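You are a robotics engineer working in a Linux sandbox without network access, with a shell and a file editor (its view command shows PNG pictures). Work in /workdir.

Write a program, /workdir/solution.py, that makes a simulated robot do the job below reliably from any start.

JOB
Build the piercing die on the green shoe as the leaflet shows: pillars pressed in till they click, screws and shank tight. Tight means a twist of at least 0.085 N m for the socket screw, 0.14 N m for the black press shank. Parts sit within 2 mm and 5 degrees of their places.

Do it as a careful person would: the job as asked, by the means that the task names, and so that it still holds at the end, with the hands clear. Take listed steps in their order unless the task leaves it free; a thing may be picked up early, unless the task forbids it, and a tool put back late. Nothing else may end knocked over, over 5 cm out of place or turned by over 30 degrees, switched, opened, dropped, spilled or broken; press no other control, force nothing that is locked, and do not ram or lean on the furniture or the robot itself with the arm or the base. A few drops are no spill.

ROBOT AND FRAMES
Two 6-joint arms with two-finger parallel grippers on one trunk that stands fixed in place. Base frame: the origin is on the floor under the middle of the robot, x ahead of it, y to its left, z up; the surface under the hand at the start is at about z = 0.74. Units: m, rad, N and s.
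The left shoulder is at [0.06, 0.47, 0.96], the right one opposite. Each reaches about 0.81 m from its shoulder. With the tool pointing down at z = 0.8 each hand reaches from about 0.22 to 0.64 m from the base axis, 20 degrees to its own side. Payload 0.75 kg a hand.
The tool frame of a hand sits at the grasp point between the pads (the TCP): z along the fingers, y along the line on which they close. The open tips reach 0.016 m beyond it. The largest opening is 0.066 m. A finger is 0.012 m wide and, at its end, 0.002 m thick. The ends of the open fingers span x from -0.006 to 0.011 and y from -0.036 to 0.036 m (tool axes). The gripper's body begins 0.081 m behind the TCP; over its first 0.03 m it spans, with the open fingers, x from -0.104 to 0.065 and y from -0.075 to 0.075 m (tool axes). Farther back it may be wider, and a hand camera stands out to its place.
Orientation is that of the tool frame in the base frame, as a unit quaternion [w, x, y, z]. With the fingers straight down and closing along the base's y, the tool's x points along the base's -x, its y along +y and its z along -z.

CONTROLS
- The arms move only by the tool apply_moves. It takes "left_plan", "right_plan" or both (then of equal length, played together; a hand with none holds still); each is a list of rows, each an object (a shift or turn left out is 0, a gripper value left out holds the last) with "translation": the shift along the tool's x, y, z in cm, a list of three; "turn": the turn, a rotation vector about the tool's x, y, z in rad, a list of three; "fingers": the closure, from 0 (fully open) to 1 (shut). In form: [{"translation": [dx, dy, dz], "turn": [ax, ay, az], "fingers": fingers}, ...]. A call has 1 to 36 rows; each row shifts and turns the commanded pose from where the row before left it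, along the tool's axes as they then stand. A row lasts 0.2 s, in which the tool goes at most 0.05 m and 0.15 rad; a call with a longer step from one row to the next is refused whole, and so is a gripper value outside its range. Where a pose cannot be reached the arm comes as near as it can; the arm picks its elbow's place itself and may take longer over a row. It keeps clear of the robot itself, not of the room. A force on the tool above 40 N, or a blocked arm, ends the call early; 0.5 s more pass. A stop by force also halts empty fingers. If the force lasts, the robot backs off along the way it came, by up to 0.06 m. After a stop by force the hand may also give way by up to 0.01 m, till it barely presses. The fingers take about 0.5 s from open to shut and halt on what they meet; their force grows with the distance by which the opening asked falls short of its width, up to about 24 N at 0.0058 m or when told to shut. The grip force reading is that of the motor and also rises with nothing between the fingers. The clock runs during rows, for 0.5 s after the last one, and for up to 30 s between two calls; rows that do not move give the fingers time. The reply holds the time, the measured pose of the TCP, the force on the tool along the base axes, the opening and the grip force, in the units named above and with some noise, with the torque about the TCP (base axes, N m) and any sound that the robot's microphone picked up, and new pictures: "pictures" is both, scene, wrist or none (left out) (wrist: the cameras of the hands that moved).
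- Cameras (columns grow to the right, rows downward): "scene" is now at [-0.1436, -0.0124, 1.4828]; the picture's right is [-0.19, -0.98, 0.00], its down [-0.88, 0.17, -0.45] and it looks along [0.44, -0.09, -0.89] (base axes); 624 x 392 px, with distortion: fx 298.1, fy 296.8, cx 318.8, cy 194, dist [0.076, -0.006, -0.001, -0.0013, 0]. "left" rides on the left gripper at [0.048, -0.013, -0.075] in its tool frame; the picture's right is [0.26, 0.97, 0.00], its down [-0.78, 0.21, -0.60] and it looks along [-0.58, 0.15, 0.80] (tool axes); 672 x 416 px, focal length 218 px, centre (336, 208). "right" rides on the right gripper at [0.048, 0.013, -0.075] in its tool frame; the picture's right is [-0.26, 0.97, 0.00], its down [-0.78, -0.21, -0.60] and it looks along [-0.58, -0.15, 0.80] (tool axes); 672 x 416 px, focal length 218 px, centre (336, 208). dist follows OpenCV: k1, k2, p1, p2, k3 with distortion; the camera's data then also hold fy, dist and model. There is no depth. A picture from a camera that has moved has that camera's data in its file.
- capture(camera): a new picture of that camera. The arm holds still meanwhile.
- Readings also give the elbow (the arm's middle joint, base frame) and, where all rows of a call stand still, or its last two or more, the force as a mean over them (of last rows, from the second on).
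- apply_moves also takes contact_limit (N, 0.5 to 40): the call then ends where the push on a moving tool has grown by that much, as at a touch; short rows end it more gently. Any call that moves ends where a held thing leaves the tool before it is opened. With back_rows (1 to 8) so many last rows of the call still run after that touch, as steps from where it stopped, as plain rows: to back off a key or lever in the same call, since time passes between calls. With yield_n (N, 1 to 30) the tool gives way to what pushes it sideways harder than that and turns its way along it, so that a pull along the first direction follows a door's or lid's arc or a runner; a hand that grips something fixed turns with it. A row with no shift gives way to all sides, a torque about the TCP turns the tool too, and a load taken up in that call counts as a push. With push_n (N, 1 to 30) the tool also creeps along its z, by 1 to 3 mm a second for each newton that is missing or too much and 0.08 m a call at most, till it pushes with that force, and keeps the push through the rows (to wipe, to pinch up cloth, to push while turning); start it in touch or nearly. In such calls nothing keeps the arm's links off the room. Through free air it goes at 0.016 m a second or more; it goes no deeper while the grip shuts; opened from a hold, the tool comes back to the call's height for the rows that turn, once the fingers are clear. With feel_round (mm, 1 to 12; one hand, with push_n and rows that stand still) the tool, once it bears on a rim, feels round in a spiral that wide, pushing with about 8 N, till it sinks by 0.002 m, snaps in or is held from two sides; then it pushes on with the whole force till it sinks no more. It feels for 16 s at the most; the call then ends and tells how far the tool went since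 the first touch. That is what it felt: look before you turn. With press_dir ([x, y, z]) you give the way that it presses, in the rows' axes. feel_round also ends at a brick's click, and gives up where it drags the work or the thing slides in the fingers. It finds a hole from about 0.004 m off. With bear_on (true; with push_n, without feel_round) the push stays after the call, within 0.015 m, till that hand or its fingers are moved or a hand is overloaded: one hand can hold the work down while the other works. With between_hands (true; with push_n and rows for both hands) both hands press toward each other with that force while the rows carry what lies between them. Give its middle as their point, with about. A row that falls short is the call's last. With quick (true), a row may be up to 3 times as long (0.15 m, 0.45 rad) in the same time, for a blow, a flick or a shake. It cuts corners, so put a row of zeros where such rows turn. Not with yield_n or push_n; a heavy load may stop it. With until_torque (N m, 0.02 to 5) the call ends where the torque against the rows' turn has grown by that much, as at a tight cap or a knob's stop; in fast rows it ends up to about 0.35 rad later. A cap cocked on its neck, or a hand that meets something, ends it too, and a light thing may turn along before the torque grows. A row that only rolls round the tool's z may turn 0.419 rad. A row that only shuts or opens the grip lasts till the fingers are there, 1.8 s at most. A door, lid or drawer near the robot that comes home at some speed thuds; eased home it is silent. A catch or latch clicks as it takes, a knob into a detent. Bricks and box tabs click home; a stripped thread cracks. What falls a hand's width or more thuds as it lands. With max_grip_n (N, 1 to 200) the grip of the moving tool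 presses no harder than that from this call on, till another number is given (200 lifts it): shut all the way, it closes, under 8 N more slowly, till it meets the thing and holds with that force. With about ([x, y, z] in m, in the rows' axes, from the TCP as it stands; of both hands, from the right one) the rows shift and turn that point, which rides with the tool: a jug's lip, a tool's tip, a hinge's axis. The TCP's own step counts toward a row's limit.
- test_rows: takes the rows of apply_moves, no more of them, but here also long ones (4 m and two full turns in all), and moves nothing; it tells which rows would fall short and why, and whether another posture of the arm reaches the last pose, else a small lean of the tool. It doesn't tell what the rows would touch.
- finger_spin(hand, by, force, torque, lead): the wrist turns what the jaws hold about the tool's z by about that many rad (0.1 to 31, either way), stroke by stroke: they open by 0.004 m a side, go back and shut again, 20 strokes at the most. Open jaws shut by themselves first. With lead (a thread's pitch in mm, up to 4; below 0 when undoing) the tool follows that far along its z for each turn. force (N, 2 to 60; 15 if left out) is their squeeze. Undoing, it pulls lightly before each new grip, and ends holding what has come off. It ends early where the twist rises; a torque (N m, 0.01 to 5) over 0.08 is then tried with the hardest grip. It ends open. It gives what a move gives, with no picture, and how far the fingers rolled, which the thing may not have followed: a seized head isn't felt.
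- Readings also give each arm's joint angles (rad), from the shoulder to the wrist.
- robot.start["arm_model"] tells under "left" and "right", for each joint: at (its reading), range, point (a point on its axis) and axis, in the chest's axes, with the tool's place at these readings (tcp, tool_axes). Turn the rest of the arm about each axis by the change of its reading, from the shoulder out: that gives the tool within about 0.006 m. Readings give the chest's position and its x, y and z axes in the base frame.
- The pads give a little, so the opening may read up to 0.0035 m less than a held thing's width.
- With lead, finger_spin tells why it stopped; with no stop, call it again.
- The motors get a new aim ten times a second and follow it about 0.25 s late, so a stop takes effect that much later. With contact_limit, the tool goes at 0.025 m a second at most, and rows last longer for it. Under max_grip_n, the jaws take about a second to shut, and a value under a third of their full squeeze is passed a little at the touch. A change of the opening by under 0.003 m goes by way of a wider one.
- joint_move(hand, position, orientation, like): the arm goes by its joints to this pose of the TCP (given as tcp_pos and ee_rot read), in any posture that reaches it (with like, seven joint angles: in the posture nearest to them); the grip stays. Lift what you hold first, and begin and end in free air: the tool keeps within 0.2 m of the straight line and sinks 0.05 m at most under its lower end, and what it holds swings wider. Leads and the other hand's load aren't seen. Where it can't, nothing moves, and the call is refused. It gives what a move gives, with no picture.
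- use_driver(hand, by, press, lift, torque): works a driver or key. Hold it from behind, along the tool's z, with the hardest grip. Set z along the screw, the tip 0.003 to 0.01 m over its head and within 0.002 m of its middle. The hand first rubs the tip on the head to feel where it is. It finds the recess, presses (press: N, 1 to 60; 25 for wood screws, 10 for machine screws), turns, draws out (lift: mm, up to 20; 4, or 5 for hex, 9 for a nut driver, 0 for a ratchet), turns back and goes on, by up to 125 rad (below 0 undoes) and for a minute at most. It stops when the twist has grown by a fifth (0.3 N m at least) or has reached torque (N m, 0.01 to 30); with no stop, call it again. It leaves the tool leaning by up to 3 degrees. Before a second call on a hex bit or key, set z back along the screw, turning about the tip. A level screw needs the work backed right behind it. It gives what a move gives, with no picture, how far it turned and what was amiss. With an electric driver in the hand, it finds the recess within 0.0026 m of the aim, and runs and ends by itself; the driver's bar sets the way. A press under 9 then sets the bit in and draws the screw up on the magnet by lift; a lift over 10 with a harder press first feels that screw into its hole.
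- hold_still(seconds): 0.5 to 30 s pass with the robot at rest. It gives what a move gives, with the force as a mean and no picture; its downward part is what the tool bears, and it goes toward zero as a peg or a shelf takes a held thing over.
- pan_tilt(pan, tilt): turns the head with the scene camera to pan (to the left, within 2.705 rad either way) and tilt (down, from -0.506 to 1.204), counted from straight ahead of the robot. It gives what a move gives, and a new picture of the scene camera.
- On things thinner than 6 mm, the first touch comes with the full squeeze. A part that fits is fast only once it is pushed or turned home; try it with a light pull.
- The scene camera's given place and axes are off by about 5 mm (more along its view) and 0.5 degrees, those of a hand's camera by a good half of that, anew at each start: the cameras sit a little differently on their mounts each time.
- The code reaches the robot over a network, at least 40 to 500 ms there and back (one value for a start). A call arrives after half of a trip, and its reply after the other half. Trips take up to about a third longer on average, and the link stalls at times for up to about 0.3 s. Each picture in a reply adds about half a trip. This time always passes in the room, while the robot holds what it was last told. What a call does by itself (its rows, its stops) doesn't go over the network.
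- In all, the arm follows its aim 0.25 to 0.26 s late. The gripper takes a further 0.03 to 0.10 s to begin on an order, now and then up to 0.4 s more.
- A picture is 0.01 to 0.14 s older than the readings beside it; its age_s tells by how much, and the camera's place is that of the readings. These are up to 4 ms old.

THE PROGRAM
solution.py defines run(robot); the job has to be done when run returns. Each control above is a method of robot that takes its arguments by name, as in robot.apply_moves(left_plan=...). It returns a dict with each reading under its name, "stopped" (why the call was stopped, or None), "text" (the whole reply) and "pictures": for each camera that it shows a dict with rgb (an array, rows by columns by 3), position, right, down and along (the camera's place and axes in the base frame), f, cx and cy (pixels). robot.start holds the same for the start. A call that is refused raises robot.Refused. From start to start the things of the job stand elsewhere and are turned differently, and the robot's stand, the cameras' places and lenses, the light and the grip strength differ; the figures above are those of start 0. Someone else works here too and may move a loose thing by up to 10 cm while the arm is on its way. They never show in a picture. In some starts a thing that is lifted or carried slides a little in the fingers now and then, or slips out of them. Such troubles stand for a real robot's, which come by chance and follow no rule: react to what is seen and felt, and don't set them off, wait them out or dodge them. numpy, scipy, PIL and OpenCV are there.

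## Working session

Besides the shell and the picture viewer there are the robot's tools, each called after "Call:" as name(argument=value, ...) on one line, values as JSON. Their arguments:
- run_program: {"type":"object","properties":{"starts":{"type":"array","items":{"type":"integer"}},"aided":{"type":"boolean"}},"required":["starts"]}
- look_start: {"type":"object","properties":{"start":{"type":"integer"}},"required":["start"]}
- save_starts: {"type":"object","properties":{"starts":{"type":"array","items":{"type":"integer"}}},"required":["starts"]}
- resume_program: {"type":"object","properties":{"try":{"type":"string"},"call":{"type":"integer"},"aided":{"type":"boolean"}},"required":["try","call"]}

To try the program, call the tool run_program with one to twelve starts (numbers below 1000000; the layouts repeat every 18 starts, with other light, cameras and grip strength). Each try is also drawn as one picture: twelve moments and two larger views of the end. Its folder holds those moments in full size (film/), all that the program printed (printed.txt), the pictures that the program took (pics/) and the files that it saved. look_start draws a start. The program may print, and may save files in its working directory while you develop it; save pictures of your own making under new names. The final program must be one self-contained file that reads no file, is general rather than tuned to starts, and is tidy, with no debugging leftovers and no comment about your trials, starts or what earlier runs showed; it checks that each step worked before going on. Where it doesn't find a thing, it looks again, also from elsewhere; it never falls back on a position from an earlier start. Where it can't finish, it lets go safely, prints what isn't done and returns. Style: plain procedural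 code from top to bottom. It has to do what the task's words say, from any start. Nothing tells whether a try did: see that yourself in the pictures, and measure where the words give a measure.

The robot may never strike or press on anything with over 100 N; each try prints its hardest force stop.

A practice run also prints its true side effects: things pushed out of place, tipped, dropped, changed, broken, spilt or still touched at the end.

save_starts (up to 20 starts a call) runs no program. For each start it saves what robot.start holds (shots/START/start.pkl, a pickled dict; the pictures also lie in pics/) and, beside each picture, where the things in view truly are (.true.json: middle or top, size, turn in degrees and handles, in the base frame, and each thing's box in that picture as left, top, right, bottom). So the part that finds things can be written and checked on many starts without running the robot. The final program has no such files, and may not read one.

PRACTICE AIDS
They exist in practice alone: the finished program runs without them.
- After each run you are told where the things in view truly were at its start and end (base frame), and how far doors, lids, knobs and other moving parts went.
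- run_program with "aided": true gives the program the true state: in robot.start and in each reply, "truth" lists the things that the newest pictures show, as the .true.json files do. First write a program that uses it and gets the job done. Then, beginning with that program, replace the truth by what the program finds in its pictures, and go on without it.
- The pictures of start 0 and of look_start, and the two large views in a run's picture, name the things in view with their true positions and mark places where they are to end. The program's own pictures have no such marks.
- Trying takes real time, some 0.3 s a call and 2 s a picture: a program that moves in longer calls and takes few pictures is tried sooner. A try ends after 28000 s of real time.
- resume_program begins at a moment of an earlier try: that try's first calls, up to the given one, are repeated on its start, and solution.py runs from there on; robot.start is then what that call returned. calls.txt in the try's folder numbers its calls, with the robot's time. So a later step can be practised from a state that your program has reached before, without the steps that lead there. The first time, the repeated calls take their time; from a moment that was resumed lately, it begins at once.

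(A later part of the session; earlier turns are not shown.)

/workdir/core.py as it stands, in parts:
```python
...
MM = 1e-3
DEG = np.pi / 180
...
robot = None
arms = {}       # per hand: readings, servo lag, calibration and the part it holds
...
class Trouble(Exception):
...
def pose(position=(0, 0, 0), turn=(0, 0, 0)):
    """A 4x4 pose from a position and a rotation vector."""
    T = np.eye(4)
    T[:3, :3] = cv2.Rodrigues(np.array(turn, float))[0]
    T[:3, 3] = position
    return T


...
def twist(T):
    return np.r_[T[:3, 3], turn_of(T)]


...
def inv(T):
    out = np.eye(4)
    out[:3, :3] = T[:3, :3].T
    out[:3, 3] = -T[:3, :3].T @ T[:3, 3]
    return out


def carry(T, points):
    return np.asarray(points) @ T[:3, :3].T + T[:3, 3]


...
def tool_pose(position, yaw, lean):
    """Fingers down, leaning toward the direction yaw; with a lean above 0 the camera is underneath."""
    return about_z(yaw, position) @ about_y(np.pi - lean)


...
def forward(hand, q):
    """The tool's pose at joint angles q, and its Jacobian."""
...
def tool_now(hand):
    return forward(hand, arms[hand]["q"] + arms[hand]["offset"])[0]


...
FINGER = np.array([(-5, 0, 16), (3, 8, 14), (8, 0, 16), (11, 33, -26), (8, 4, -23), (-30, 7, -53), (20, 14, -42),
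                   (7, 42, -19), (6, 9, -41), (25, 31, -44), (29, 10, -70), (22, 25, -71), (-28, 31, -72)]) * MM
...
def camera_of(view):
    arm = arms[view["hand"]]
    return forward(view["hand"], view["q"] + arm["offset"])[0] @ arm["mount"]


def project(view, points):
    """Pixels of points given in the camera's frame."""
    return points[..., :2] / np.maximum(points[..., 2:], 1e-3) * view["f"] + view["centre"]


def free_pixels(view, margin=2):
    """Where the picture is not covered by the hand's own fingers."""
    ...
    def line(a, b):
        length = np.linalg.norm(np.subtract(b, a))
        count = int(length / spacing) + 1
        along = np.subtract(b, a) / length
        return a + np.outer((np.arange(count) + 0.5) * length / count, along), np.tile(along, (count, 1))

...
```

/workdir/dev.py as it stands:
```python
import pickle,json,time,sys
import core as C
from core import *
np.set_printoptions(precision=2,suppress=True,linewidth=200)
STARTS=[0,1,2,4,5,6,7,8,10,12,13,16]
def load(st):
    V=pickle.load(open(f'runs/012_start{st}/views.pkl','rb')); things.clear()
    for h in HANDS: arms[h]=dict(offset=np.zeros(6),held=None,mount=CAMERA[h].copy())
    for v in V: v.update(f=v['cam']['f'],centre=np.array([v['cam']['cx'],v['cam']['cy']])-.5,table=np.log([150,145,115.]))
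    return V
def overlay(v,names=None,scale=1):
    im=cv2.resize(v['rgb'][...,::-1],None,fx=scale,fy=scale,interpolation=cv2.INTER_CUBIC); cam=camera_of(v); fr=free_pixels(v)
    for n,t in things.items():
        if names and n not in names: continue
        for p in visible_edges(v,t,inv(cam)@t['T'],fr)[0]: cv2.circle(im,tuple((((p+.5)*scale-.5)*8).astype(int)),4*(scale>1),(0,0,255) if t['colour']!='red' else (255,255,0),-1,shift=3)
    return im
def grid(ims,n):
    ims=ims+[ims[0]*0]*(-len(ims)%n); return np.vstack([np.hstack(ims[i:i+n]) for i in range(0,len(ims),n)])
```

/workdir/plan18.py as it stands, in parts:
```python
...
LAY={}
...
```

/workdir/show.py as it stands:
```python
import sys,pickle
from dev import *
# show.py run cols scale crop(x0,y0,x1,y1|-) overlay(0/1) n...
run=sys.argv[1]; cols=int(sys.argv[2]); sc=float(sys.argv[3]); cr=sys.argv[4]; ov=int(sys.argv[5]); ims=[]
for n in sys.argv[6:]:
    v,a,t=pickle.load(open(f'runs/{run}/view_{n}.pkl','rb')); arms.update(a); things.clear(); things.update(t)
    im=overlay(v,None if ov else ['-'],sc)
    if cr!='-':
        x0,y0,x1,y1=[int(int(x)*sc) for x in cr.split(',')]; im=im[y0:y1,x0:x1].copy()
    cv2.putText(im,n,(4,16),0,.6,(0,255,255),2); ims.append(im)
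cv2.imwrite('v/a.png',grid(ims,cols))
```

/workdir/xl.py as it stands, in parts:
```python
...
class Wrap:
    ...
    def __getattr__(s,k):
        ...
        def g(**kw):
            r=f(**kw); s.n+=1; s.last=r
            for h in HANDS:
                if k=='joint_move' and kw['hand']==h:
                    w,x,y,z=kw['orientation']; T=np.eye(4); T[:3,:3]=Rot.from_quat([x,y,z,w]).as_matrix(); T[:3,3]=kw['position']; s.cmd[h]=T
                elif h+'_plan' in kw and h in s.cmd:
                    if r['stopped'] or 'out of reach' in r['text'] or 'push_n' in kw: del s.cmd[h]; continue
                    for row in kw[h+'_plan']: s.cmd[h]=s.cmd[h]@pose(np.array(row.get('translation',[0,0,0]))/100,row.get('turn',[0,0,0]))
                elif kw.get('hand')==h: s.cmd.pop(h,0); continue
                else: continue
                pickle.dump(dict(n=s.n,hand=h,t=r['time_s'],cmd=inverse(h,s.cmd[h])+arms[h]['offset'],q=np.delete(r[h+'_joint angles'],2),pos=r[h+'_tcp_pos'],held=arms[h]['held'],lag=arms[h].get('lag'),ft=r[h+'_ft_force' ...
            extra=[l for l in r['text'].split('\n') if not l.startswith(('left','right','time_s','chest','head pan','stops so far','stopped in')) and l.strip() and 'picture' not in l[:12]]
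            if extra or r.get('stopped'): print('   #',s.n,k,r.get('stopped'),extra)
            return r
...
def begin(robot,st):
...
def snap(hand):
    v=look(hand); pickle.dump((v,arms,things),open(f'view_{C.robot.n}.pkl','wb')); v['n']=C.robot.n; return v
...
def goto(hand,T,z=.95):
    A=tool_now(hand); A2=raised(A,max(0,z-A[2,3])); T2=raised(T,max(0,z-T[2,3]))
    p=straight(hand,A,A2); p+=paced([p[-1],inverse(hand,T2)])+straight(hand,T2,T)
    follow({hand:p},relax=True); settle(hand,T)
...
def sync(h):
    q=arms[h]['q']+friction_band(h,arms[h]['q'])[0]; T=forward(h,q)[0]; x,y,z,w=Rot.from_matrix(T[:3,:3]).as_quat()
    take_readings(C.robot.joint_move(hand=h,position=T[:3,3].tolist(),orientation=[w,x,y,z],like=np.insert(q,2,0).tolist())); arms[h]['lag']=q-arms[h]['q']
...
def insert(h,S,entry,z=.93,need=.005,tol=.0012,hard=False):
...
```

```bash
cd /workdir; cat runs/027_start7/out.txt runs/028_start7/out.txt | cut -c1-230
```

```text
[ 0.12 -0.61  1.48] [ 0.97  0.95  0.92 -0.02  1.3  -2.59]
short 0 0.69 [ 0.03 -0.9   1.29] 0.0082 [0.04, 0.09, 0.03] [ -0.11 -29.71  -8.49  -0.05   4.01  10.2 ]
     [-0.3  -1.24  1.76] [([0.377, -0.008, 0.772], 74.0, 0)] [0.25, -0.11, 0.01]
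short 1 0.70 [-0.4  -1.05  1.87] 0.0083 [-0.18, 0.26, 0.01] [ -0.85 -29.8   -6.27   0.7   -1.94   2.2 ]
     [-0.43 -1.39  1.87] [([0.377, -0.008, 0.772], 34.0, 0)] [0.07, 0.03, 0.01]
   # 109 apply_moves stopped in row 6 (right hand): the torque grew by the amount asked; the commanded pose is now the measured one []
short 2 0.44 [-0.43 -1.39  1.97] 0.0081 [0.27, -0.14, -0.09] [0. 0. 0. 0. 0. 0.]
     [-0.96 -1.83  2.53] [([0.377, -0.008, 0.772], 9.0, 0)] [0.11, -0.02, -0.06]
short 3 0.67 [-0.3  -0.13  3.31] 0.0083 [0.17, -0.14, 0.19] [-0.64 -6.55  0.64  2.83  2.93 35.2 ]
     [-1.49 -0.6   3.59] [([0.377, -0.008, 0.772], -13.0, 0)] [0.03, -0.02, -0.03]
   # 117 apply_moves stopped in row 6 (right hand): the held thing left the tool; the commanded pose is now the measured one []
short 4 0.67 [1.13 0.6  7.73] 0.0001 [0.24, -0.11, -0.05] [0. 0. 0. 0. 0. 0.]
     [0.82 0.19 7.31] [([0.377, -0.008, 0.772], -40.0, 0)] [-0.13, 0.09, 0.0]
short 5 0.70 [1.82 1.18 7.63] 0.0 [-0.25, 0.12, 0.04] [-0.26 -7.48 -2.22  1.9   6.33  7.2 ]
     [1.08 1.89 8.15] [([0.377, -0.008, 0.772], -40.0, 0)] [0.13, -0.07, 0.02]
short 6 0.70 [2.31 0.41 8.61] 0.0001 [0.11, -0.17, 0.04] [ 0.39 -8.59  1.3   1.7  -1.47  5.2 ]
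     [1.9  1.18 8.35] [([0.377, -0.008, 0.772], -40.0, 0)] [-0.22, 0.23, 0.0]
   # 130 finger_spin the jaws are shut, and hold nothing ['fingers rolled: 0.0', 'strokes: 0', 'stopped: the jaws are shut, and hold nothing']
spin 0.09 [ 1.23 -0.07 11.18] -0.991 [([0.377, -0.008, 0.772], -40.0, 0)] 0.0001
   # 134 finger_spin the jaws are shut, and hold nothing ['fingers rolled: 0.0', 'strokes: 0', 'stopped: the jaws are shut, and hold nothing']
spin 0.12 [ 1.38 -0.32  9.99] -1.004 [([0.377, -0.008, 0.772], -40.0, 0)] 0.0
   # 138 finger_spin the jaws are shut, and hold nothing ['fingers rolled: 0.0', 'strokes: 0', 'stopped: the jaws are shut, and hold nothing']
spin 0.16 [ 1.29 -0.52  9.6 ] -0.998 [([0.377, -0.008, 0.772], -40.0, 0)] 0.0
   # 143 finger_spin the jaws are shut, and hold nothing ['fingers rolled: 0.0', 'strokes: 0', 'stopped: the jaws are shut, and hold nothing']
spin 0.25 [0.05 0.49 8.25] -1.002 [([0.377, -0.008, 0.772], -40.0, 0)] 0.0
   fit 154 pillar 0 0.68 194 [-1.59  0.12 -0.09  0.03 -0.01  0.  ]
   at grasp [-0.15  0.01 -0.15  0.05 -0.08  0.1 ]
   grip pillar 0 0.0151 32.7
   lift [ 0.12 -0.81  0.96] [ -2.1  -0.2 -10.4]
   fit 162 pillar 0 0.63 205 [ 0.18 -0.55 -0.47 -0.24  0.14 -0.  ]
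   hover [ 1.12  0.52 21.19  0.   -0.19  0.14]
   trim [ 0.9   0.03 19.16 -0.16 -0.25  0.04]
   dip [-0.58 -0.39 13.12 -0.28  0.12 -0.05] [-2.5  1.8  1.8]
   low [-0.77 -0.08 11.26 -0.18  0.22  0.33] [-7.3  9.1  2. ]
   low [-0.29 -0.12  0.21 -0.28  0.23  0.17] [ 0.  -1.5  5.5]
   fit 170 pillar 0 0.71 152 [ 0.01 -0.31  0.08 -0.39  0.46 -0.  ]
   seen [-0.21 -0.36  0.19 -0.66  0.68  0.18]
   # 171 apply_moves None ['heard: snap']
0.008 -0.8971815083995693 [-1.9  1.6  9.9]
0.012 -0.8084374399410788 [-4.6  3.9 10. ]
0.016 -0.8955088919921916 [-8.   8.4 13.6]
[([0.399, -0.033, 0.8], -141.0, 0), ([0.399, 0.133, 0.8], -123.0, 0)]
== state pillar2 call 177
   fit 181 spring 0 0.89 109 [-0.96 -1.34 -0.4  -0.   -0.04  0.  ]
   at grasp [  0.52   1.1  -39.88   0.08  -0.12  -0.41]
   grip spring 0 0.0 24.3
   lift [-1.89  2.58 -4.83] [-0.1  1.6 -9.7]
   fit 190 spring 0 0.37 92 [ 0.48 -1.12 -0.04 -0.64 -1.79  0.  ]
   hover [-0.67 -0.63 91.75 -0.08  0.03  0.  ]
   trim [-0.13 -0.18 89.12 -0.12  0.2   0.22]
   dip [-0.57  0.16 83.57  0.24  0.48  0.21] [ 1.1 -0.7  3.7]
   low [-1.04  0.62 70.66  0.37  0.56  0.2 ] [ 2.5 -1.9  4.6]
   low [-1.25  1.08 59.35  0.41  0.56  0.05] [ 2.1 -2.8  5.1]
   low [-1.22  0.81 47.92  0.31  0.61  0.04] [ 2.2 -3.7  5.6]
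   low [-1.83  1.57 36.2   0.37  0.62 -0.08] [ 2.2 -2.4  4.7]
   low [-2.69  2.41 24.59  0.33  0.69 -0.05] [ 3.  -2.   5.7]
   low [-2.65  2.49 19.53  0.03  0.46 -0.13] [ 2.4 -2.  18.3]
   low [-2.2   1.96 19.47 -0.3   0.19 -0.24] [-0.9  1.1 24. ]
   stir [-2.66  2.05 19.65 -0.41  0.38 -0.52] [ 1.4  0.  12.8]
   low [-1.61  1.48 19.56 -0.73 -0.32 -0.73] [-0.3  0.7 23.8]
   stir [-1.75  1.84 19.61 -0.65 -0.53 -0.59] [-6.   4.6  7.1]
   low [-1.02  0.88 19.47 -1.04 -0.83 -0.58] [-0.9  2.  23.4]
   stir [-0.96  1.36 19.51 -0.99 -1.02 -0.49] [-4.4  2.8 10.5]
   low [-0.3   0.21 19.51 -1.6  -1.34 -0.43] [-2.7  1.1 23.9]
   stir [-6.46  4.26  9.73 -0.34 -0.12 -0.7 ] [-1.2  0.9 11.5]
   low [-8.05  6.7   0.11 -0.2  -0.07 -0.61] [-11.    9.4   7.8]
   fit 212 spring 0 0.46 97 [-0.03  2.7  -0.12 -5.64  0.79 -0.  ]
   seen [-8.06  9.46 -0.12 -5.81  0.78 -0.74]
[([0.215, 0.253, 0.763], 137.0, 0), ([0.282, 0.091, 0.763], -173.0, 0)]
== state spring0 call 217
   fit 223 spring 1 0.68 108 [-0.24 -1.53 -0.15 -0.02  0.01 -0.  ]
   at grasp [-0.05 -0.33 -0.66  0.07  0.09 -0.27]
   grip spring 1 0.0251 32.7
   lift [-0.55 -1.6  -6.  ] [ 0.6 -0.9 -8.3]
   fit 230 spring 1 0.90 91 [ 1.13  0.51 -1.74 -0.81  0.27  0.  ]
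   hover [ 0.13  0.34 92.58  0.14 -0.17  0.27]
   trim [ 0.13  0.34 92.58  0.14 -0.17  0.27]
   dip [-0.06 -1.64 85.24 -0.57 -0.12  0.41] [-1.8 -2.6  3.5]
   low [ 0.06 -1.27 84.46 -0.53 -0.13  0.41] [1.5 1.9 4.6]
   stir [-0.3  -1.88 81.41 -0.85 -0.04  1.1 ] [0.2 0.7 3.6]
   low [-0.3  -1.89 70.31 -0.75 -0.08  1.1 ] [1.3 1.9 4.9]
   low [ 0.42 -0.87 61.54 -0.58 -0.26  1.15] [2.  1.4 6.6]
   low [ 0.6  -0.19 50.42 -0.63 -0.2   1.05] [2.8 0.8 5.2]
   low [ 0.9   0.04 41.82 -0.44 -0.31  1.02] [2.7 1.5 5.6]
   low [ 0.99  0.34 30.83 -0.32 -0.47  1.3 ] [2.5 2.2 5.4]
   low [ 1.14  0.31 20.8  -0.31 -0.47  1.29] [2.6 2.3 3.7]
   low [ 0.9   0.14  9.76 -0.47 -0.4   1.31] [1.  1.3 4.3]
   low [ 1.16  0.44 -0.94 -0.45 -0.41  1.3 ] [2.  1.7 4.5]
   fit 247 spring 1 0.96 76 [ 0.08  0.55 -0.01  0.64  0.1  -0.  ]
   seen [ 1.18  0.89 -1.18  0.2  -0.3   1.31]
[([0.215, 0.253, 0.763], 137.0, 0), ([0.399, -0.033, 0.789], 171.0, 0)]
== state spring1 call 251
   fit 254 punch plate 0.88 286 [ 1.81 -0.12 -0.14  0.01 -0.11 -0.14]
   at grasp [ 0.13  0.86  0.04 -0.13  0.13 -0.11]
   grip punch plate 0.0418 32.8
   lift [ 0.02 -0.35 -0.66] [ -0.4   0.6 -16.6]
   fit 260 punch plate 0.86 346 [-0.5  -0.12 -0.11  0.23 -0.03  0.04]
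   # 265 apply_moves stopped in row 3 (right hand): the force on the tool passed its limit at 40 N (the readings are from after the stop); the commanded pose is now the measured one []
   hover [ 2.94 -1.87 63.36  1.    1.48 -0.  ]
   trim [-1.94  1.01 64.49  1.85  2.78  0.25]
   dip [-1.59  0.82 48.57  1.24  2.02  0.17] [-11.3 -16.6  -5.3]
   stir [-2.29  0.54 50.68  1.05  2.09 -0.22] [-13.9 -19.3  -7.4]
   low [-3.49  1.37 51.04  1.4   2.42 -0.26] [ 5.8  8.5 -1. ]
   stir [-1.25  3.02 51.61  1.69  1.66 -0.28] [-0.6 -0.8 -4. ]
   low [-4.12  4.63 57.85  2.21  2.41 -0.26] [ 2.3  4.  -0.5]
   # 273 apply_moves stopped in row 3 (right hand): the force on the tool passed its limit at 40 N (the readings are from after the stop); the commanded pose is now the measured one []
   # 274 apply_moves stopped in row 3 (right hand): the force on the tool passed its limit at 40 N (the readings are from after the stop); the commanded pose is now the measured one []
   hover [ 0.55 -1.06 39.14  1.03  1.25  0.16]
   trim [-0.06 -0.35 37.45  1.37  1.28 -0.05]
   dip [ 0.35 -0.26 34.53  1.53  1.17 -0.19] [13.  18.8 -2.4]
   low [ 0.23  0.01 25.65  1.68  1.32 -0.17] [ 5.8 11.3 -3.1]
   low [-0.17  0.25 19.48  1.88  1.51 -0.02] [ 7.6 11.5 -2.2]
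   low [-0.46  0.57 13.6   2.05  1.71 -0.05] [ 6.3 10.5 -1.7]
   low [ 0.05 -0.1   2.82  2.09  1.84  0.  ] [ 9.  14.8 -4.4]
   low [ 0.19  0.04  0.83  2.06  1.96 -0.11] [ 8.6 13.2 -3.9]
   fit 282 punch plate 0.89 317 [ 0.24  0.11 -0.34  0.7  -1.64  0.07]
   seen [ 0.57  0.43 -0.93  3.03  0.18  0.01]
   # 283 apply_moves None ['heard: pop']
[([0.399, 0.049, 0.812], -90.0, 4)]
   fit 289 shoe 0.77 81 [ 0.39  0.26 -0.03  0.02 -0.01  0.09]
   fit 289 punch plate 0.58 299 [ 1.95 -1.83 -0.39  0.03 -0.04  1.46]
== state grey call 291
```

```bash
cd /workdir
cat > solution.py <<'E'
import sys; sys.path.insert(0,'/workdir')
from xl import *
def run(robot):
    begin(robot,7); h='left'; goto(h,tool_pose((.35,.2,.95),-.7,0)); sync(h)
    A=forward(h,arms[h]['q']+arms[h]['lag'])[0]; first=True; out=[]
    for y in (.05,.25,.42):
      for z in (.77,.80):
        for yaw,lean in ((-50,0),(40,0),(-140,0),(130,0),(-50,-20),(-90,20),(-90,40),(0,-20)):
            T0=tool_pose((.33,y,z),yaw*DEG,lean*DEG); d=twist(inv(A)@T0)
            rows=[{'translation':(d[:3]*100).tolist(),'turn':d[3:].tolist()}]+[{'translation':(T0[:3,:3].T@[-.5,0,0]).tolist()}]*34
            r=robot.test_rows(left_plan=rows)
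            if first: print(r); first=False
            print(y,z,yaw,lean,r['text'][:230].replace('\n',' | '))
    # side view of the left gripper
    goto(h,tool_pose((.36,.08,.92),-np.pi/2,0)); 
    for k,yaw in enumerate((-90,0,90)):
        goto(h,tool_pose((.36,.1,.93),yaw*DEG,0))
        if not k: goto('right',tool_pose((.36,-.12,1.0),-np.pi/2,-40*DEG)@pose(turn=(0,0,0)) if 0 else tool_pose((.36,-.1,.96),np.pi/2,35*DEG))
        snap('right')
E
```

```text
(no output)
```

Call:
run_program(starts=[7])

```text
start 7: the program ran to its end; ended at 50 s after 67 calls; force stops 0; side effects: none; picture: runs/029_start7/film.png
truly, at the start (base frame, m): bright die plate middle [0.286, 0.296, 0.765], turned -94.0 degrees; black stripper plate middle [0.385, 0.289, 0.765], turned -94.0 degrees; red die spring middle [0.215, 0.253, 0.763], turned 137.0 degrees; red die spring middle [0.282, 0.091, 0.763], turned -173.0 degrees; piercing punch middle [0.5, 0.286, 0.777], turned -97.0 degrees; piercing punch middle [0.496, 0.25, 0.777], turned -97.0 degrees; piercing punch middle [0.492, 0.214, 0.777], turned -97.0 degrees; piercing punch middle [0.488, 0.178, 0.777], turned -97.0 degrees; grey punch plate middle [0.246, -0.229, 0.765], turned -75.0 degrees; blue pressure plate middle [0.333, -0.205, 0.765], turned -75.0 degrees; guide pillar middle [0.512, 0.385, 0.819], turned -97.0 degrees; socket screw middle [0.515, -0.337, 0.757], turned -26.0 degrees; guide pillar middle [0.506, 0.33, 0.819], turned -97.0 degrees; socket screw middle [0.455, -0.078, 0.757], turned -104.0 degrees; black press shank middle [0.483, -0.025, 0.765], turned 31.0 degrees; green die shoe middle [0.399, 0.05, 0.762], turned -90.0 degrees
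truly, at the end (base frame, m): bright die plate middle [0.286, 0.296, 0.765], turned -94.0 degrees; black stripper plate middle [0.385, 0.289, 0.765], turned -94.0 degrees; red die spring middle [0.215, 0.253, 0.763], turned 137.0 degrees; red die spring middle [0.282, 0.091, 0.763], turned -173.0 degrees; piercing punch middle [0.5, 0.286, 0.777], turned -97.0 degrees; piercing punch middle [0.496, 0.25, 0.777], turned -97.0 degrees; piercing punch middle [0.492, 0.214, 0.777], turned -97.0 degrees; piercing punch middle [0.488, 0.178, 0.777], turned -97.0 degrees; grey punch plate middle [0.246, -0.229, 0.765], turned -75.0 degrees; blue pressure plate middle [0.333, -0.205, 0.765], turned -75.0 degrees; guide pillar middle [0.512, 0.385, 0.819], turned -97.0 degrees; socket screw middle [0.515, -0.337, 0.757], turned -26.0 degrees; guide pillar middle [0.506, 0.33, 0.819], turned -97.0 degrees; socket screw middle [0.455, -0.078, 0.757], turned -104.0 degrees; black press shank middle [0.483, -0.025, 0.765], turned 31.0 degrees; green die shoe middle [0.399, 0.05, 0.762], turned -90.0 degrees
```

```bash
cd /workdir; cut -c1-250 runs/029_start7/out.txt | head -12; ls runs/029_start7
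```

```text
{'stopped': None, 'text': "left hand would fall short: row 20, 21, 22, 23, 24, 25, 26, 27, 28, 29, 30, 31, 32, 33, 34, 35 (row 20: the arm would meet the robot's body; short by 0.006 m and 0.0 rad; no clear posture reaches the last pose from here)", 
0.05 0.77 -50 0 left hand would fall short: row 20, 21, 22, 23, 24, 25, 26, 27, 28, 29, 30, 31, 32, 33, 34, 35 (row 20: the arm would meet the robot's body; short by 0.006 m and 0.0 rad; no clear posture reaches the last pose from here)
0.05 0.77 40 0 left hand would fall short: row 21, 22, 23, 24, 25, 26, 27, 28, 29, 30, 31, 32, 33, 34, 35 (row 21: the arm would meet the robot's body; short by 0.007 m and 0.0 rad; no clear posture reaches the last pose from here)
0.05 0.77 -140 0 left hand would fall short: row 21, 22, 23, 24, 25, 26, 27, 28, 29, 30, 31, 32, 33, 34, 35 (row 21: the arm would meet the robot's body; short by 0.006 m and 0.0 rad; no clear posture reaches the last pose from here)
0.05 0.77 130 0 left hand would fall short: row 1, 2, 3, 4, 5, 6, 7, 8, 9, 10, 11, 12, 13, 14, 15, 16, 17, 18, 19, 20, 21, 22, 23, 24, 25, 26, 27, 28, 29, 30, 31, 32, 33, 34, 35 (row 1: joint 6 at its end (1 is at the shoulder); short by 0.015 m 
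0.05 0.77 -50 -20 left hand would fall short: row 22, 23, 24, 25, 26, 27, 28, 29, 30, 31, 32, 33, 34, 35 (row 22: the arm would meet the robot's body; short by 0.004 m and 0.0 rad; no clear posture reaches the last pose from here)
0.05 0.77 -90 20 left hand would fall short: row 18, 19, 20, 21, 22, 23, 24, 25, 26, 27, 28, 29, 30, 31, 32, 33, 34, 35 (row 18: the arm would meet the robot's body; short by 0.006 m and 0.0 rad; no clear posture reaches the last pose from here)
0.05 0.77 -90 40 left hand would fall short: row 17, 18, 19, 20, 21, 22, 23, 24, 25, 26, 27, 28, 29, 30, 31, 32, 33, 34, 35 (row 17: the arm would meet the robot's body; short by 0.003 m and 0.0 rad; no clear posture reaches the last pose from her
0.05 0.77 0 -20 left hand would fall short: row 30, 31, 32, 33, 34, 35 (row 30: the arm would meet the robot's body; short by 0.005 m and 0.0 rad; no clear posture reaches the last pose from here)
0.05 0.8 -50 0 left hand would fall short: row 22, 23, 24, 25, 26, 27, 28, 29, 30, 31, 32, 33, 34, 35 (row 22: the arm would meet the robot's body; short by 0.008 m and 0.0 rad; no clear posture reaches the last pose from here)
0.05 0.8 40 0 left hand would fall short: row 23, 24, 25, 26, 27, 28, 29, 30, 31, 32, 33, 34, 35 (row 23: the arm would meet the robot's body; short by 0.007 m and 0.0 rad; no clear posture reaches the last pose from here)
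0.05 0.8 -140 0 left hand would fall short: row 22, 23, 24, 25, 26, 27, 28, 29, 30, 31, 32, 33, 34, 35 (row 22: the arm would meet the robot's body; short by 0.004 m and 0.0 rad; no clear posture reaches the last pose from here)
calls.txt
cmd.pkl
film
film.png
out.txt
pics
printed.txt
solution.py
view_12.pkl
view_15.pkl
view_19.pkl
```

```bash
cd /workdir; cat > t11.py <<'E'
import re
from dev import *
rows=[]
for l in open('runs/029_start7/out.txt'):
    m=re.match(r'([\d.]+) ([\d.]+) (-?\d+) (-?\d+) .*short: row (\d+)',l)
    if m and int(m[5])>1:
        y,z,yaw,lean,k=[float(x) for x in m.groups()]; rows.append((y,z,yaw,lean,.33-.005*(k-1)))
for y in (.05,.25,.42):
    for z in (.77,.8): print(y,z,[(int(r[2]),int(r[3]),round(r[4],3)) for r in rows if r[0]==y and r[1]==z])
pickle.dump(rows,open('v/selfrows.pkl','wb'))
E
python t11.py; rm -f v/a.png; python show.py 029_start7 2 1.1 - 0 12 15 19
```

```text
0.05 0.77 [(-50, 0, 0.235), (40, 0, 0.23), (-140, 0, 0.23), (-50, -20, 0.225), (-90, 20, 0.245), (-90, 40, 0.25), (0, -20, 0.185)]
0.05 0.8 [(-50, 0, 0.225), (40, 0, 0.22), (-140, 0, 0.225), (-50, -20, 0.22), (-90, 20, 0.23), (-90, 40, 0.23), (0, -20, 0.185)]
0.25 0.77 [(-50, 0, 0.235), (40, 0, 0.23), (-140, 0, 0.23), (130, 0, 0.245), (-50, -20, 0.225), (-90, 20, 0.245), (-90, 40, 0.25), (0, -20, 0.185)]
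0.25 0.8 [(-50, 0, 0.225), (40, 0, 0.22), (-140, 0, 0.225), (130, 0, 0.255), (-50, -20, 0.22), (-90, 20, 0.23), (-90, 40, 0.23), (0, -20, 0.185)]
0.42 0.77 [(-50, 0, 0.235), (40, 0, 0.23), (-140, 0, 0.23), (130, 0, 0.25), (-50, -20, 0.225), (-90, 20, 0.245), (-90, 40, 0.25), (0, -20, 0.185)]
0.42 0.8 [(-50, 0, 0.225), (40, 0, 0.22), (-140, 0, 0.225), (130, 0, 0.235), (-50, -20, 0.22), (-90, 20, 0.235), (-90, 40, 0.24), (0, -20, 0.185)]
```

View /workdir/v/a.png

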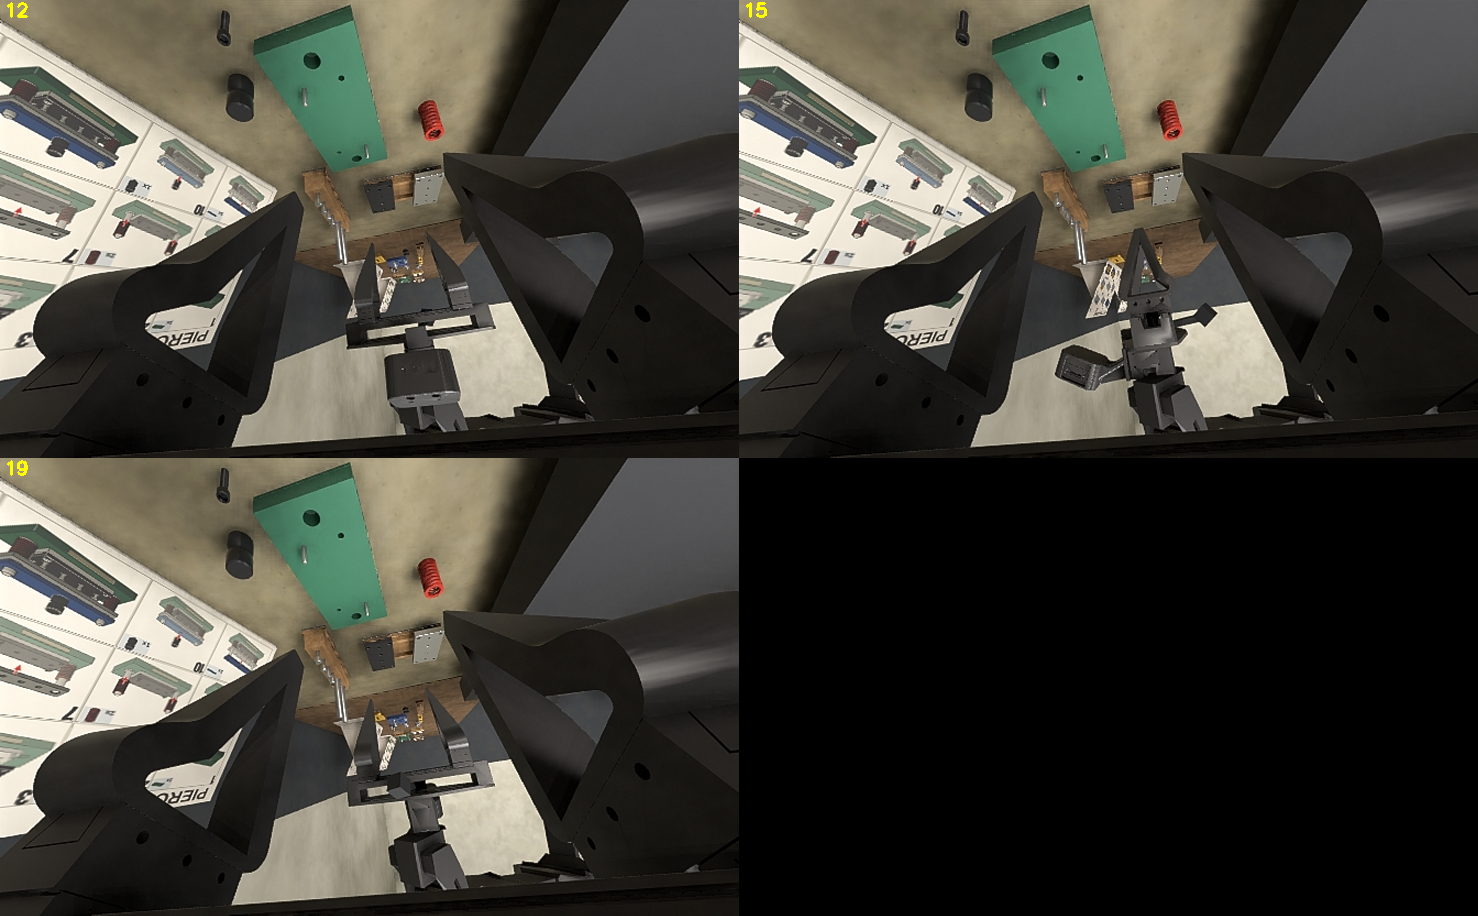

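```bash
cd /workdir; cat > t12.py <<'E'
from dev import *
B={'rail':((-17,-75,-104),(17,75,-81)),'cam':((32,-30,-102),(70,30,-66)),'d405':((-106,-36,-150),(-50,36,-98)),'wrist':((-35,-35,-235),(35,35,-100))}
ims=[]
for n in (12,15,19):
    v,a,t=pickle.load(open(f'runs/029_start7/view_{n}.pkl','rb')); arms.update(a); sc=4
    im=cv2.resize(v['rgb'][...,::-1],None,fx=sc,fy=sc,interpolation=cv2.INTER_CUBIC); im=(255*(im/255.)**.6).astype(np.uint8); M=inv(camera_of(v))@tool_now('left')
    px=lambda p:tuple(((project(v,carry(M,np.array(p)*MM))+.5)*sc).astype(int))
    for lo,hi in B.values():
        c=[(x,y,z) for x in (lo[0],hi[0]) for y in (lo[1],hi[1]) for z in (lo[2],hi[2])]
        for i in range(8):
            for j in (1,2,4):
                if not i&j: cv2.line(im,px(c[i]),px(c[i+j]),(0,0,255),1)
    for s in (-1,1):
        for p in FINGER: cv2.circle(im,px((p*1e3+[0,33,0])*[1,s,1]),2,(0,255,255),-1)
    ims.append(im[190*sc:400*sc,285*sc:465*sc])
cv2.imwrite('v/a.png',np.hstack(ims))
rows=pickle.load(open('v/selfrows.pkl','rb'))
F=np.vstack([(FINGER+[0,.033,0])*[1,s,1] for s in (-1,1)])
for y,z,yaw,lean,x in rows:
    if y==.25:
        P=carry(tool_pose((x,y,z),yaw*DEG,lean*DEG),F); i=P[:,0].argmin(); print(z,yaw,lean,x,P[i]*1e3,P[P[:,2]<.83][:,0].min())
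E
rm -f v/a.png; python t12.py
```

```text
0.77 -50.0 0.0 0.23500000000000001 [169.9  228.01 814.  ] 0.16990346539822193
0.77 40.0 0.0 0.23 [169.71 282.96 814.  ] 0.16971048190208704
0.77 -140.0 0.0 0.23 [167.41 281.03 842.  ] 0.1813071623189691
0.77 130.0 0.0 0.245 [177.98 230.31 842.  ] 0.1920461800338824
0.77 -50.0 -20.0 0.22500000000000003 [167.5  201.85 790.25] 0.16749558724865743
0.77 -90.0 20.0 0.245 [170.   263.08 785.46] 0.16999999999999998
0.77 -90.0 40.0 0.25 [175.   267.58 780.06] 0.175
0.77 0.0 -20.0 0.18500000000000003 [172.01 217.   757.7 ] 0.17201013674050206
0.8 -50.0 0.0 0.22500000000000003 [159.9  228.01 844.  ] 0.1630471534982709
0.8 40.0 0.0 0.22000000000000003 [159.71 282.96 844.  ] 0.16642861817167673
0.8 -140.0 0.0 0.22500000000000003 [162.41 281.03 872.  ] 0.18215324037534242
0.8 130.0 0.0 0.255 [187.98 230.31 872.  ] 0.20204618003388242
0.8 -50.0 -20.0 0.22000000000000003 [162.5  201.85 820.25] 0.16249558724865742
0.8 -90.0 20.0 0.23 [155.   263.08 815.46] 0.155
0.8 -90.0 40.0 0.23 [155.   267.58 810.06] 0.155
0.8 0.0 -20.0 0.18500000000000003 [172.01 217.   787.7 ] 0.17201013674050206
```

View /workdir/v/a.png

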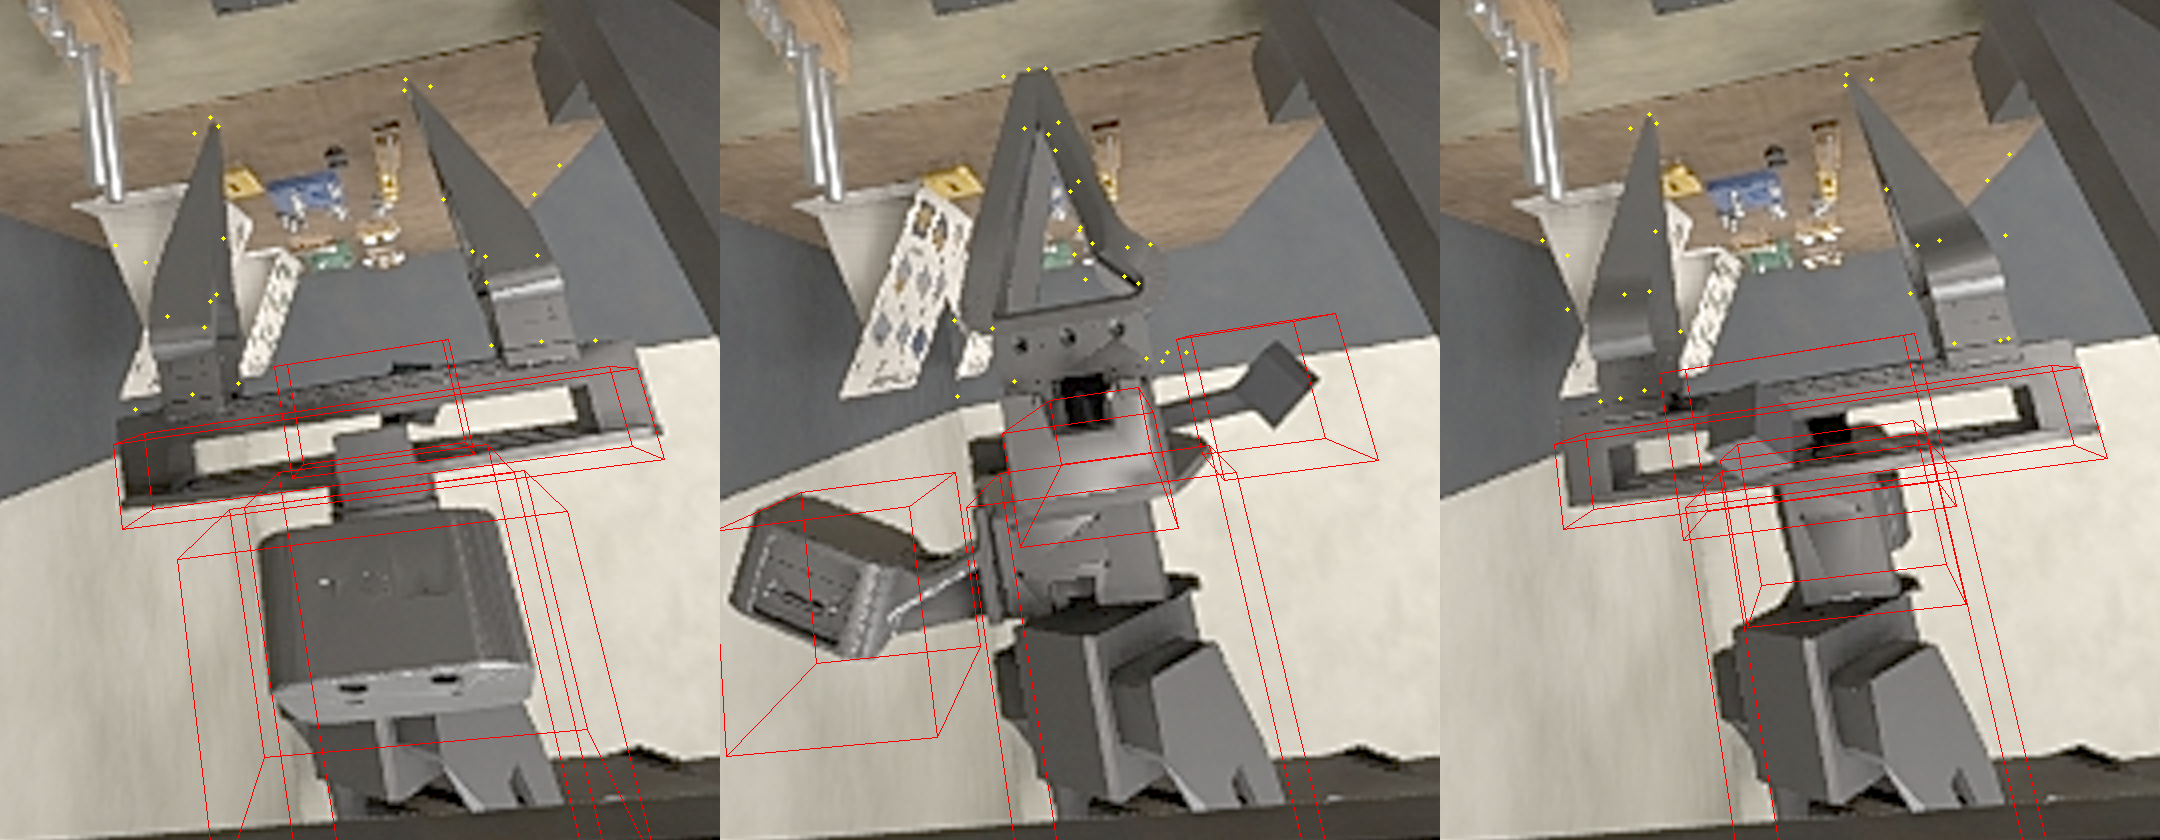

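```bash
cd /workdir; cat > t13.py <<'E'
from dev import *
from plan18 import LAY
def best(st,key,n=2,size=.04,sc=330):
    V=load(st); a,t=pickle.load(open(f'v/calb{st}.pkl','rb')); arms.update(a); out=[]
    d=np.mean([t[k]['T'][:2,3]-[x for x in LAY[st] if x['name']==m][0]['centre'][:2] for k,m in (('die plate','bright die plate'),('blue plate','blue pressure plate'))],0)
    tr=[x for x in LAY[st] if x['name'].endswith(key)][-1]; c=np.r_[tr['centre'][:2]+d,tr['centre'][2]]; L=[]
    for v in V:
        cam=camera_of(v); p=carry(inv(cam),c); u=project(v,p)
        if p[2]>.03 and 30<u[0]<640 and 30<u[1]<360 and free_pixels(v,12)[int(u[1]),int(u[0])]:
            ray=c-cam[:3,3]; L.append((np.linalg.norm(ray)/(np.hypot(*ray[:2])/np.linalg.norm(ray)),v))
    for _,v in sorted(L,key=lambda x:x[0])[:n]:
        cam=camera_of(v); ray=c-cam[:3,3]; right=np.cross(ray,[0,0,1]); right/=np.linalg.norm(right)
        g=np.linspace(-size,size,sc); P=c+g[None,:,None]*right+g[::-1,None,None]*np.array([0,0,1.])
        im=cv2.remap(v['rgb'][...,::-1],project(v,carry(inv(cam),P)).astype(np.float32),None,cv2.INTER_CUBIC); im=(255*(im/255.)**.7).astype(np.uint8)
        for z in np.arange(0,.2,.01):
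            y=int((size-(tr['foot_top_z'][0]+z-c[2]))/2/size*sc); cv2.line(im,(0,y),(20,y),(0,0,255))
        out.append(im)
    return out
ims=best(7,'pillar',2,.065)+best(7,'punch',2)+best(7,'shank',2)+best(6,'shank',2)+best(7,'spring',2)+best(7,'screw',2,.025)
cv2.imwrite('v/a.png',grid(ims,4))
for s in LAY:
    for t in LAY[s]:
        if 'rest' in t['name'] or 'block' in t['name'] or 'key' in t['name']: print(s,t['name'],t['centre'],t['size'],t['yaw'])
E
rm -f v/a.png; python t13.py | head -30
```

```text
1 plate rest [0.358, 0.254, 0.75] [0.092, 0.16, 0.02] -71.0
2 plate rest [0.365, 0.248, 0.75] [0.092, 0.16, 0.02] -78.0
3 drilled block [0.543, 0.322, 0.76] [0.25, 0.044, 0.041] -100.0
4 wire rest [0.406, 0.805, 0.753] [0.2, 0.034, 0.027] -90.0
5 plate rest [0.413, 0.204, 0.75] [0.092, 0.16, 0.02] -117.0
6 plate rest [0.307, 0.176, 0.75] [0.092, 0.16, 0.02] -68.0
6 drilled block [0.513, 0.266, 0.76] [0.25, 0.044, 0.041] -75.0
8 plate rest [0.477, 0.351, 0.75] [0.092, 0.16, 0.02] -88.0
9 plate rest [0.384, 0.218, 0.75] [0.092, 0.16, 0.02] -67.0
10 wire rest [0.456, 0.905, 0.753] [0.2, 0.034, 0.027] -90.0
10 plate rest [0.481, -0.247, 0.75] [0.148, 0.16, 0.02] -96.0
11 plate rest [0.356, 0.2, 0.75] [0.092, 0.16, 0.02] -71.0
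15 plate rest [0.379, 0.2, 0.75] [0.092, 0.16, 0.02] -83.0
16 plate rest [0.43, 0.232, 0.75] [0.092, 0.16, 0.02] -112.0
```

View /workdir/v/a.png

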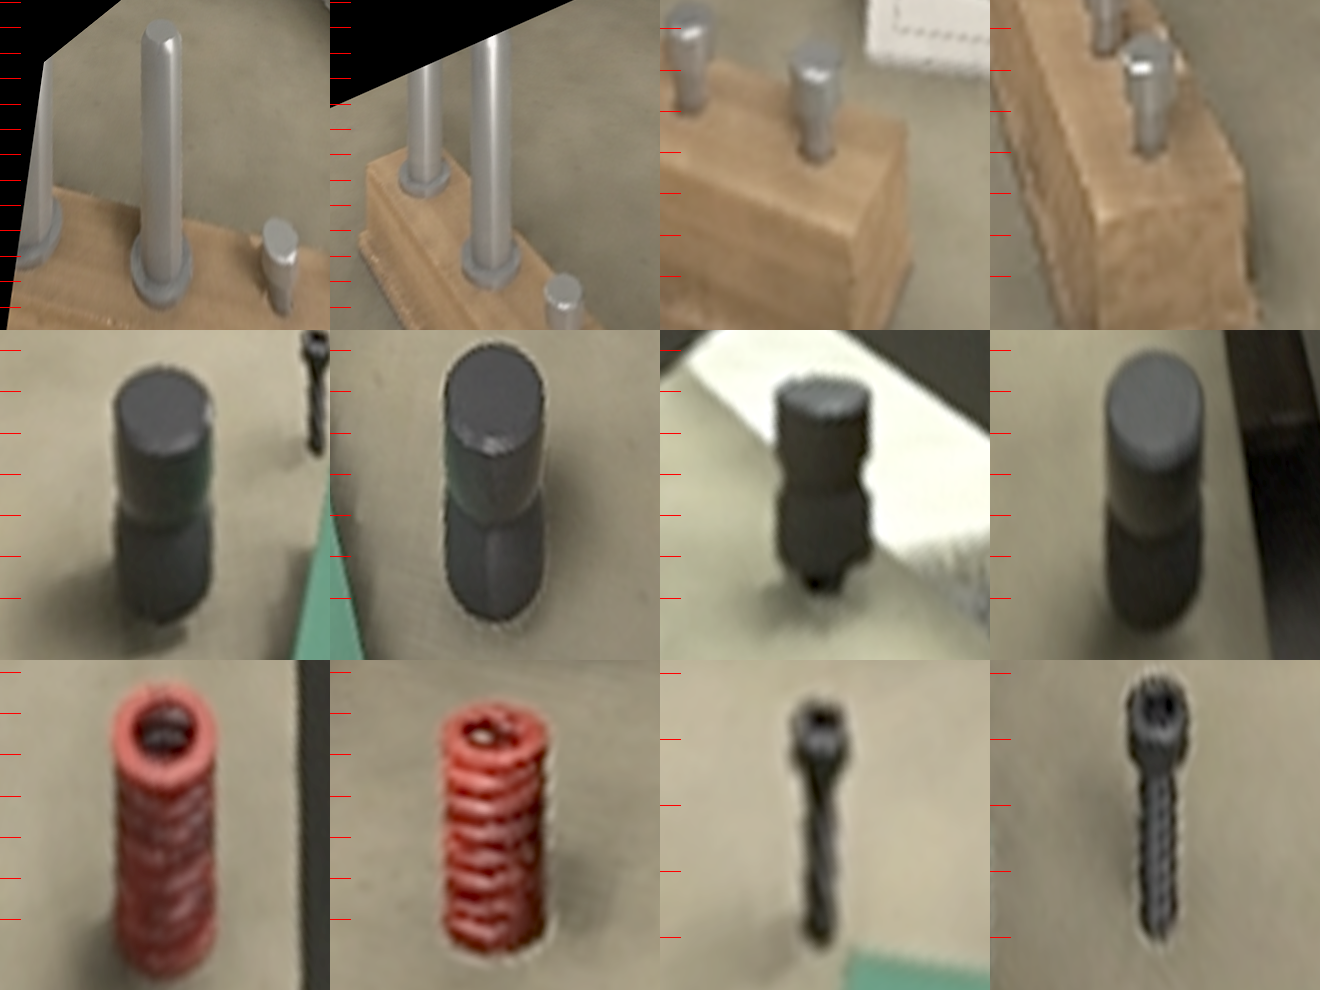

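```bash
cd /workdir; cat t8.py; cat build.py; python - <<'E'
from plan18 import *
for s in (3,6):
    r=[t for t in LAY[s] if 'drilled' in t['name']][0]; a=np.radians(r['yaw'])
    print([(t['name'][-6:],round(float((np.array(t['centre'][:2])-r['centre'][:2])@[np.cos(a),np.sin(a)])*1e3)) for t in LAY[s] if t['name'].endswith(('punch','pillar'))])
E
```

```text
from dev import *
for st in STARTS:
    V=load(st); t0=time.process_time(); S=[]; out=''
    for v in V:
        g=shoe_guess(v)
        if g is None: out+='.'; continue
        if 'shoe' not in things: add_thing('shoe','shoe',g)
        s=sighting(v,'shoe',spread_of(6,8,3,2),g); S+=s; out+='x+'[len(s)]
    calibrate(S); S=[s for v in V for s in sighting(v,'shoe',spread_of(2,2,.7,.7))]; P=calibrate(S)
    print(st,out,len(S),things['shoe']['T'][:2,3]*1e3,heading(things['shoe']['T'])/DEG,*[np.r_[arms[h]['offset']/DEG,twist(inv(CAMERA[h])@arms[h]['mount'])[:3]*1e3] for h in HANDS],round(time.process_time()-t0,1))
    pickle.dump((arms,things),open(f'v/cal{st}.pkl','wb'))
print(np.sqrt(np.diag(P))[:12]*np.r_[[57.3]*6,[1e3]*3,[57.3]*3])
import glob,sys
parts=sorted(glob.glob('/workdir/src/[a-y]_*.py'))
s=''.join(open(p).read() for p in parts)
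open('/workdir/core.py','w').write(s)
print(len(s.splitlines()),'lines')
[(' punch', 0), (' punch', 36), (' punch', 72), (' punch', 109), ('pillar', -100), ('pillar', -45)]
[(' punch', 0), (' punch', 36), (' punch', 72), (' punch', 108), ('pillar', -100), ('pillar', -45)]
```

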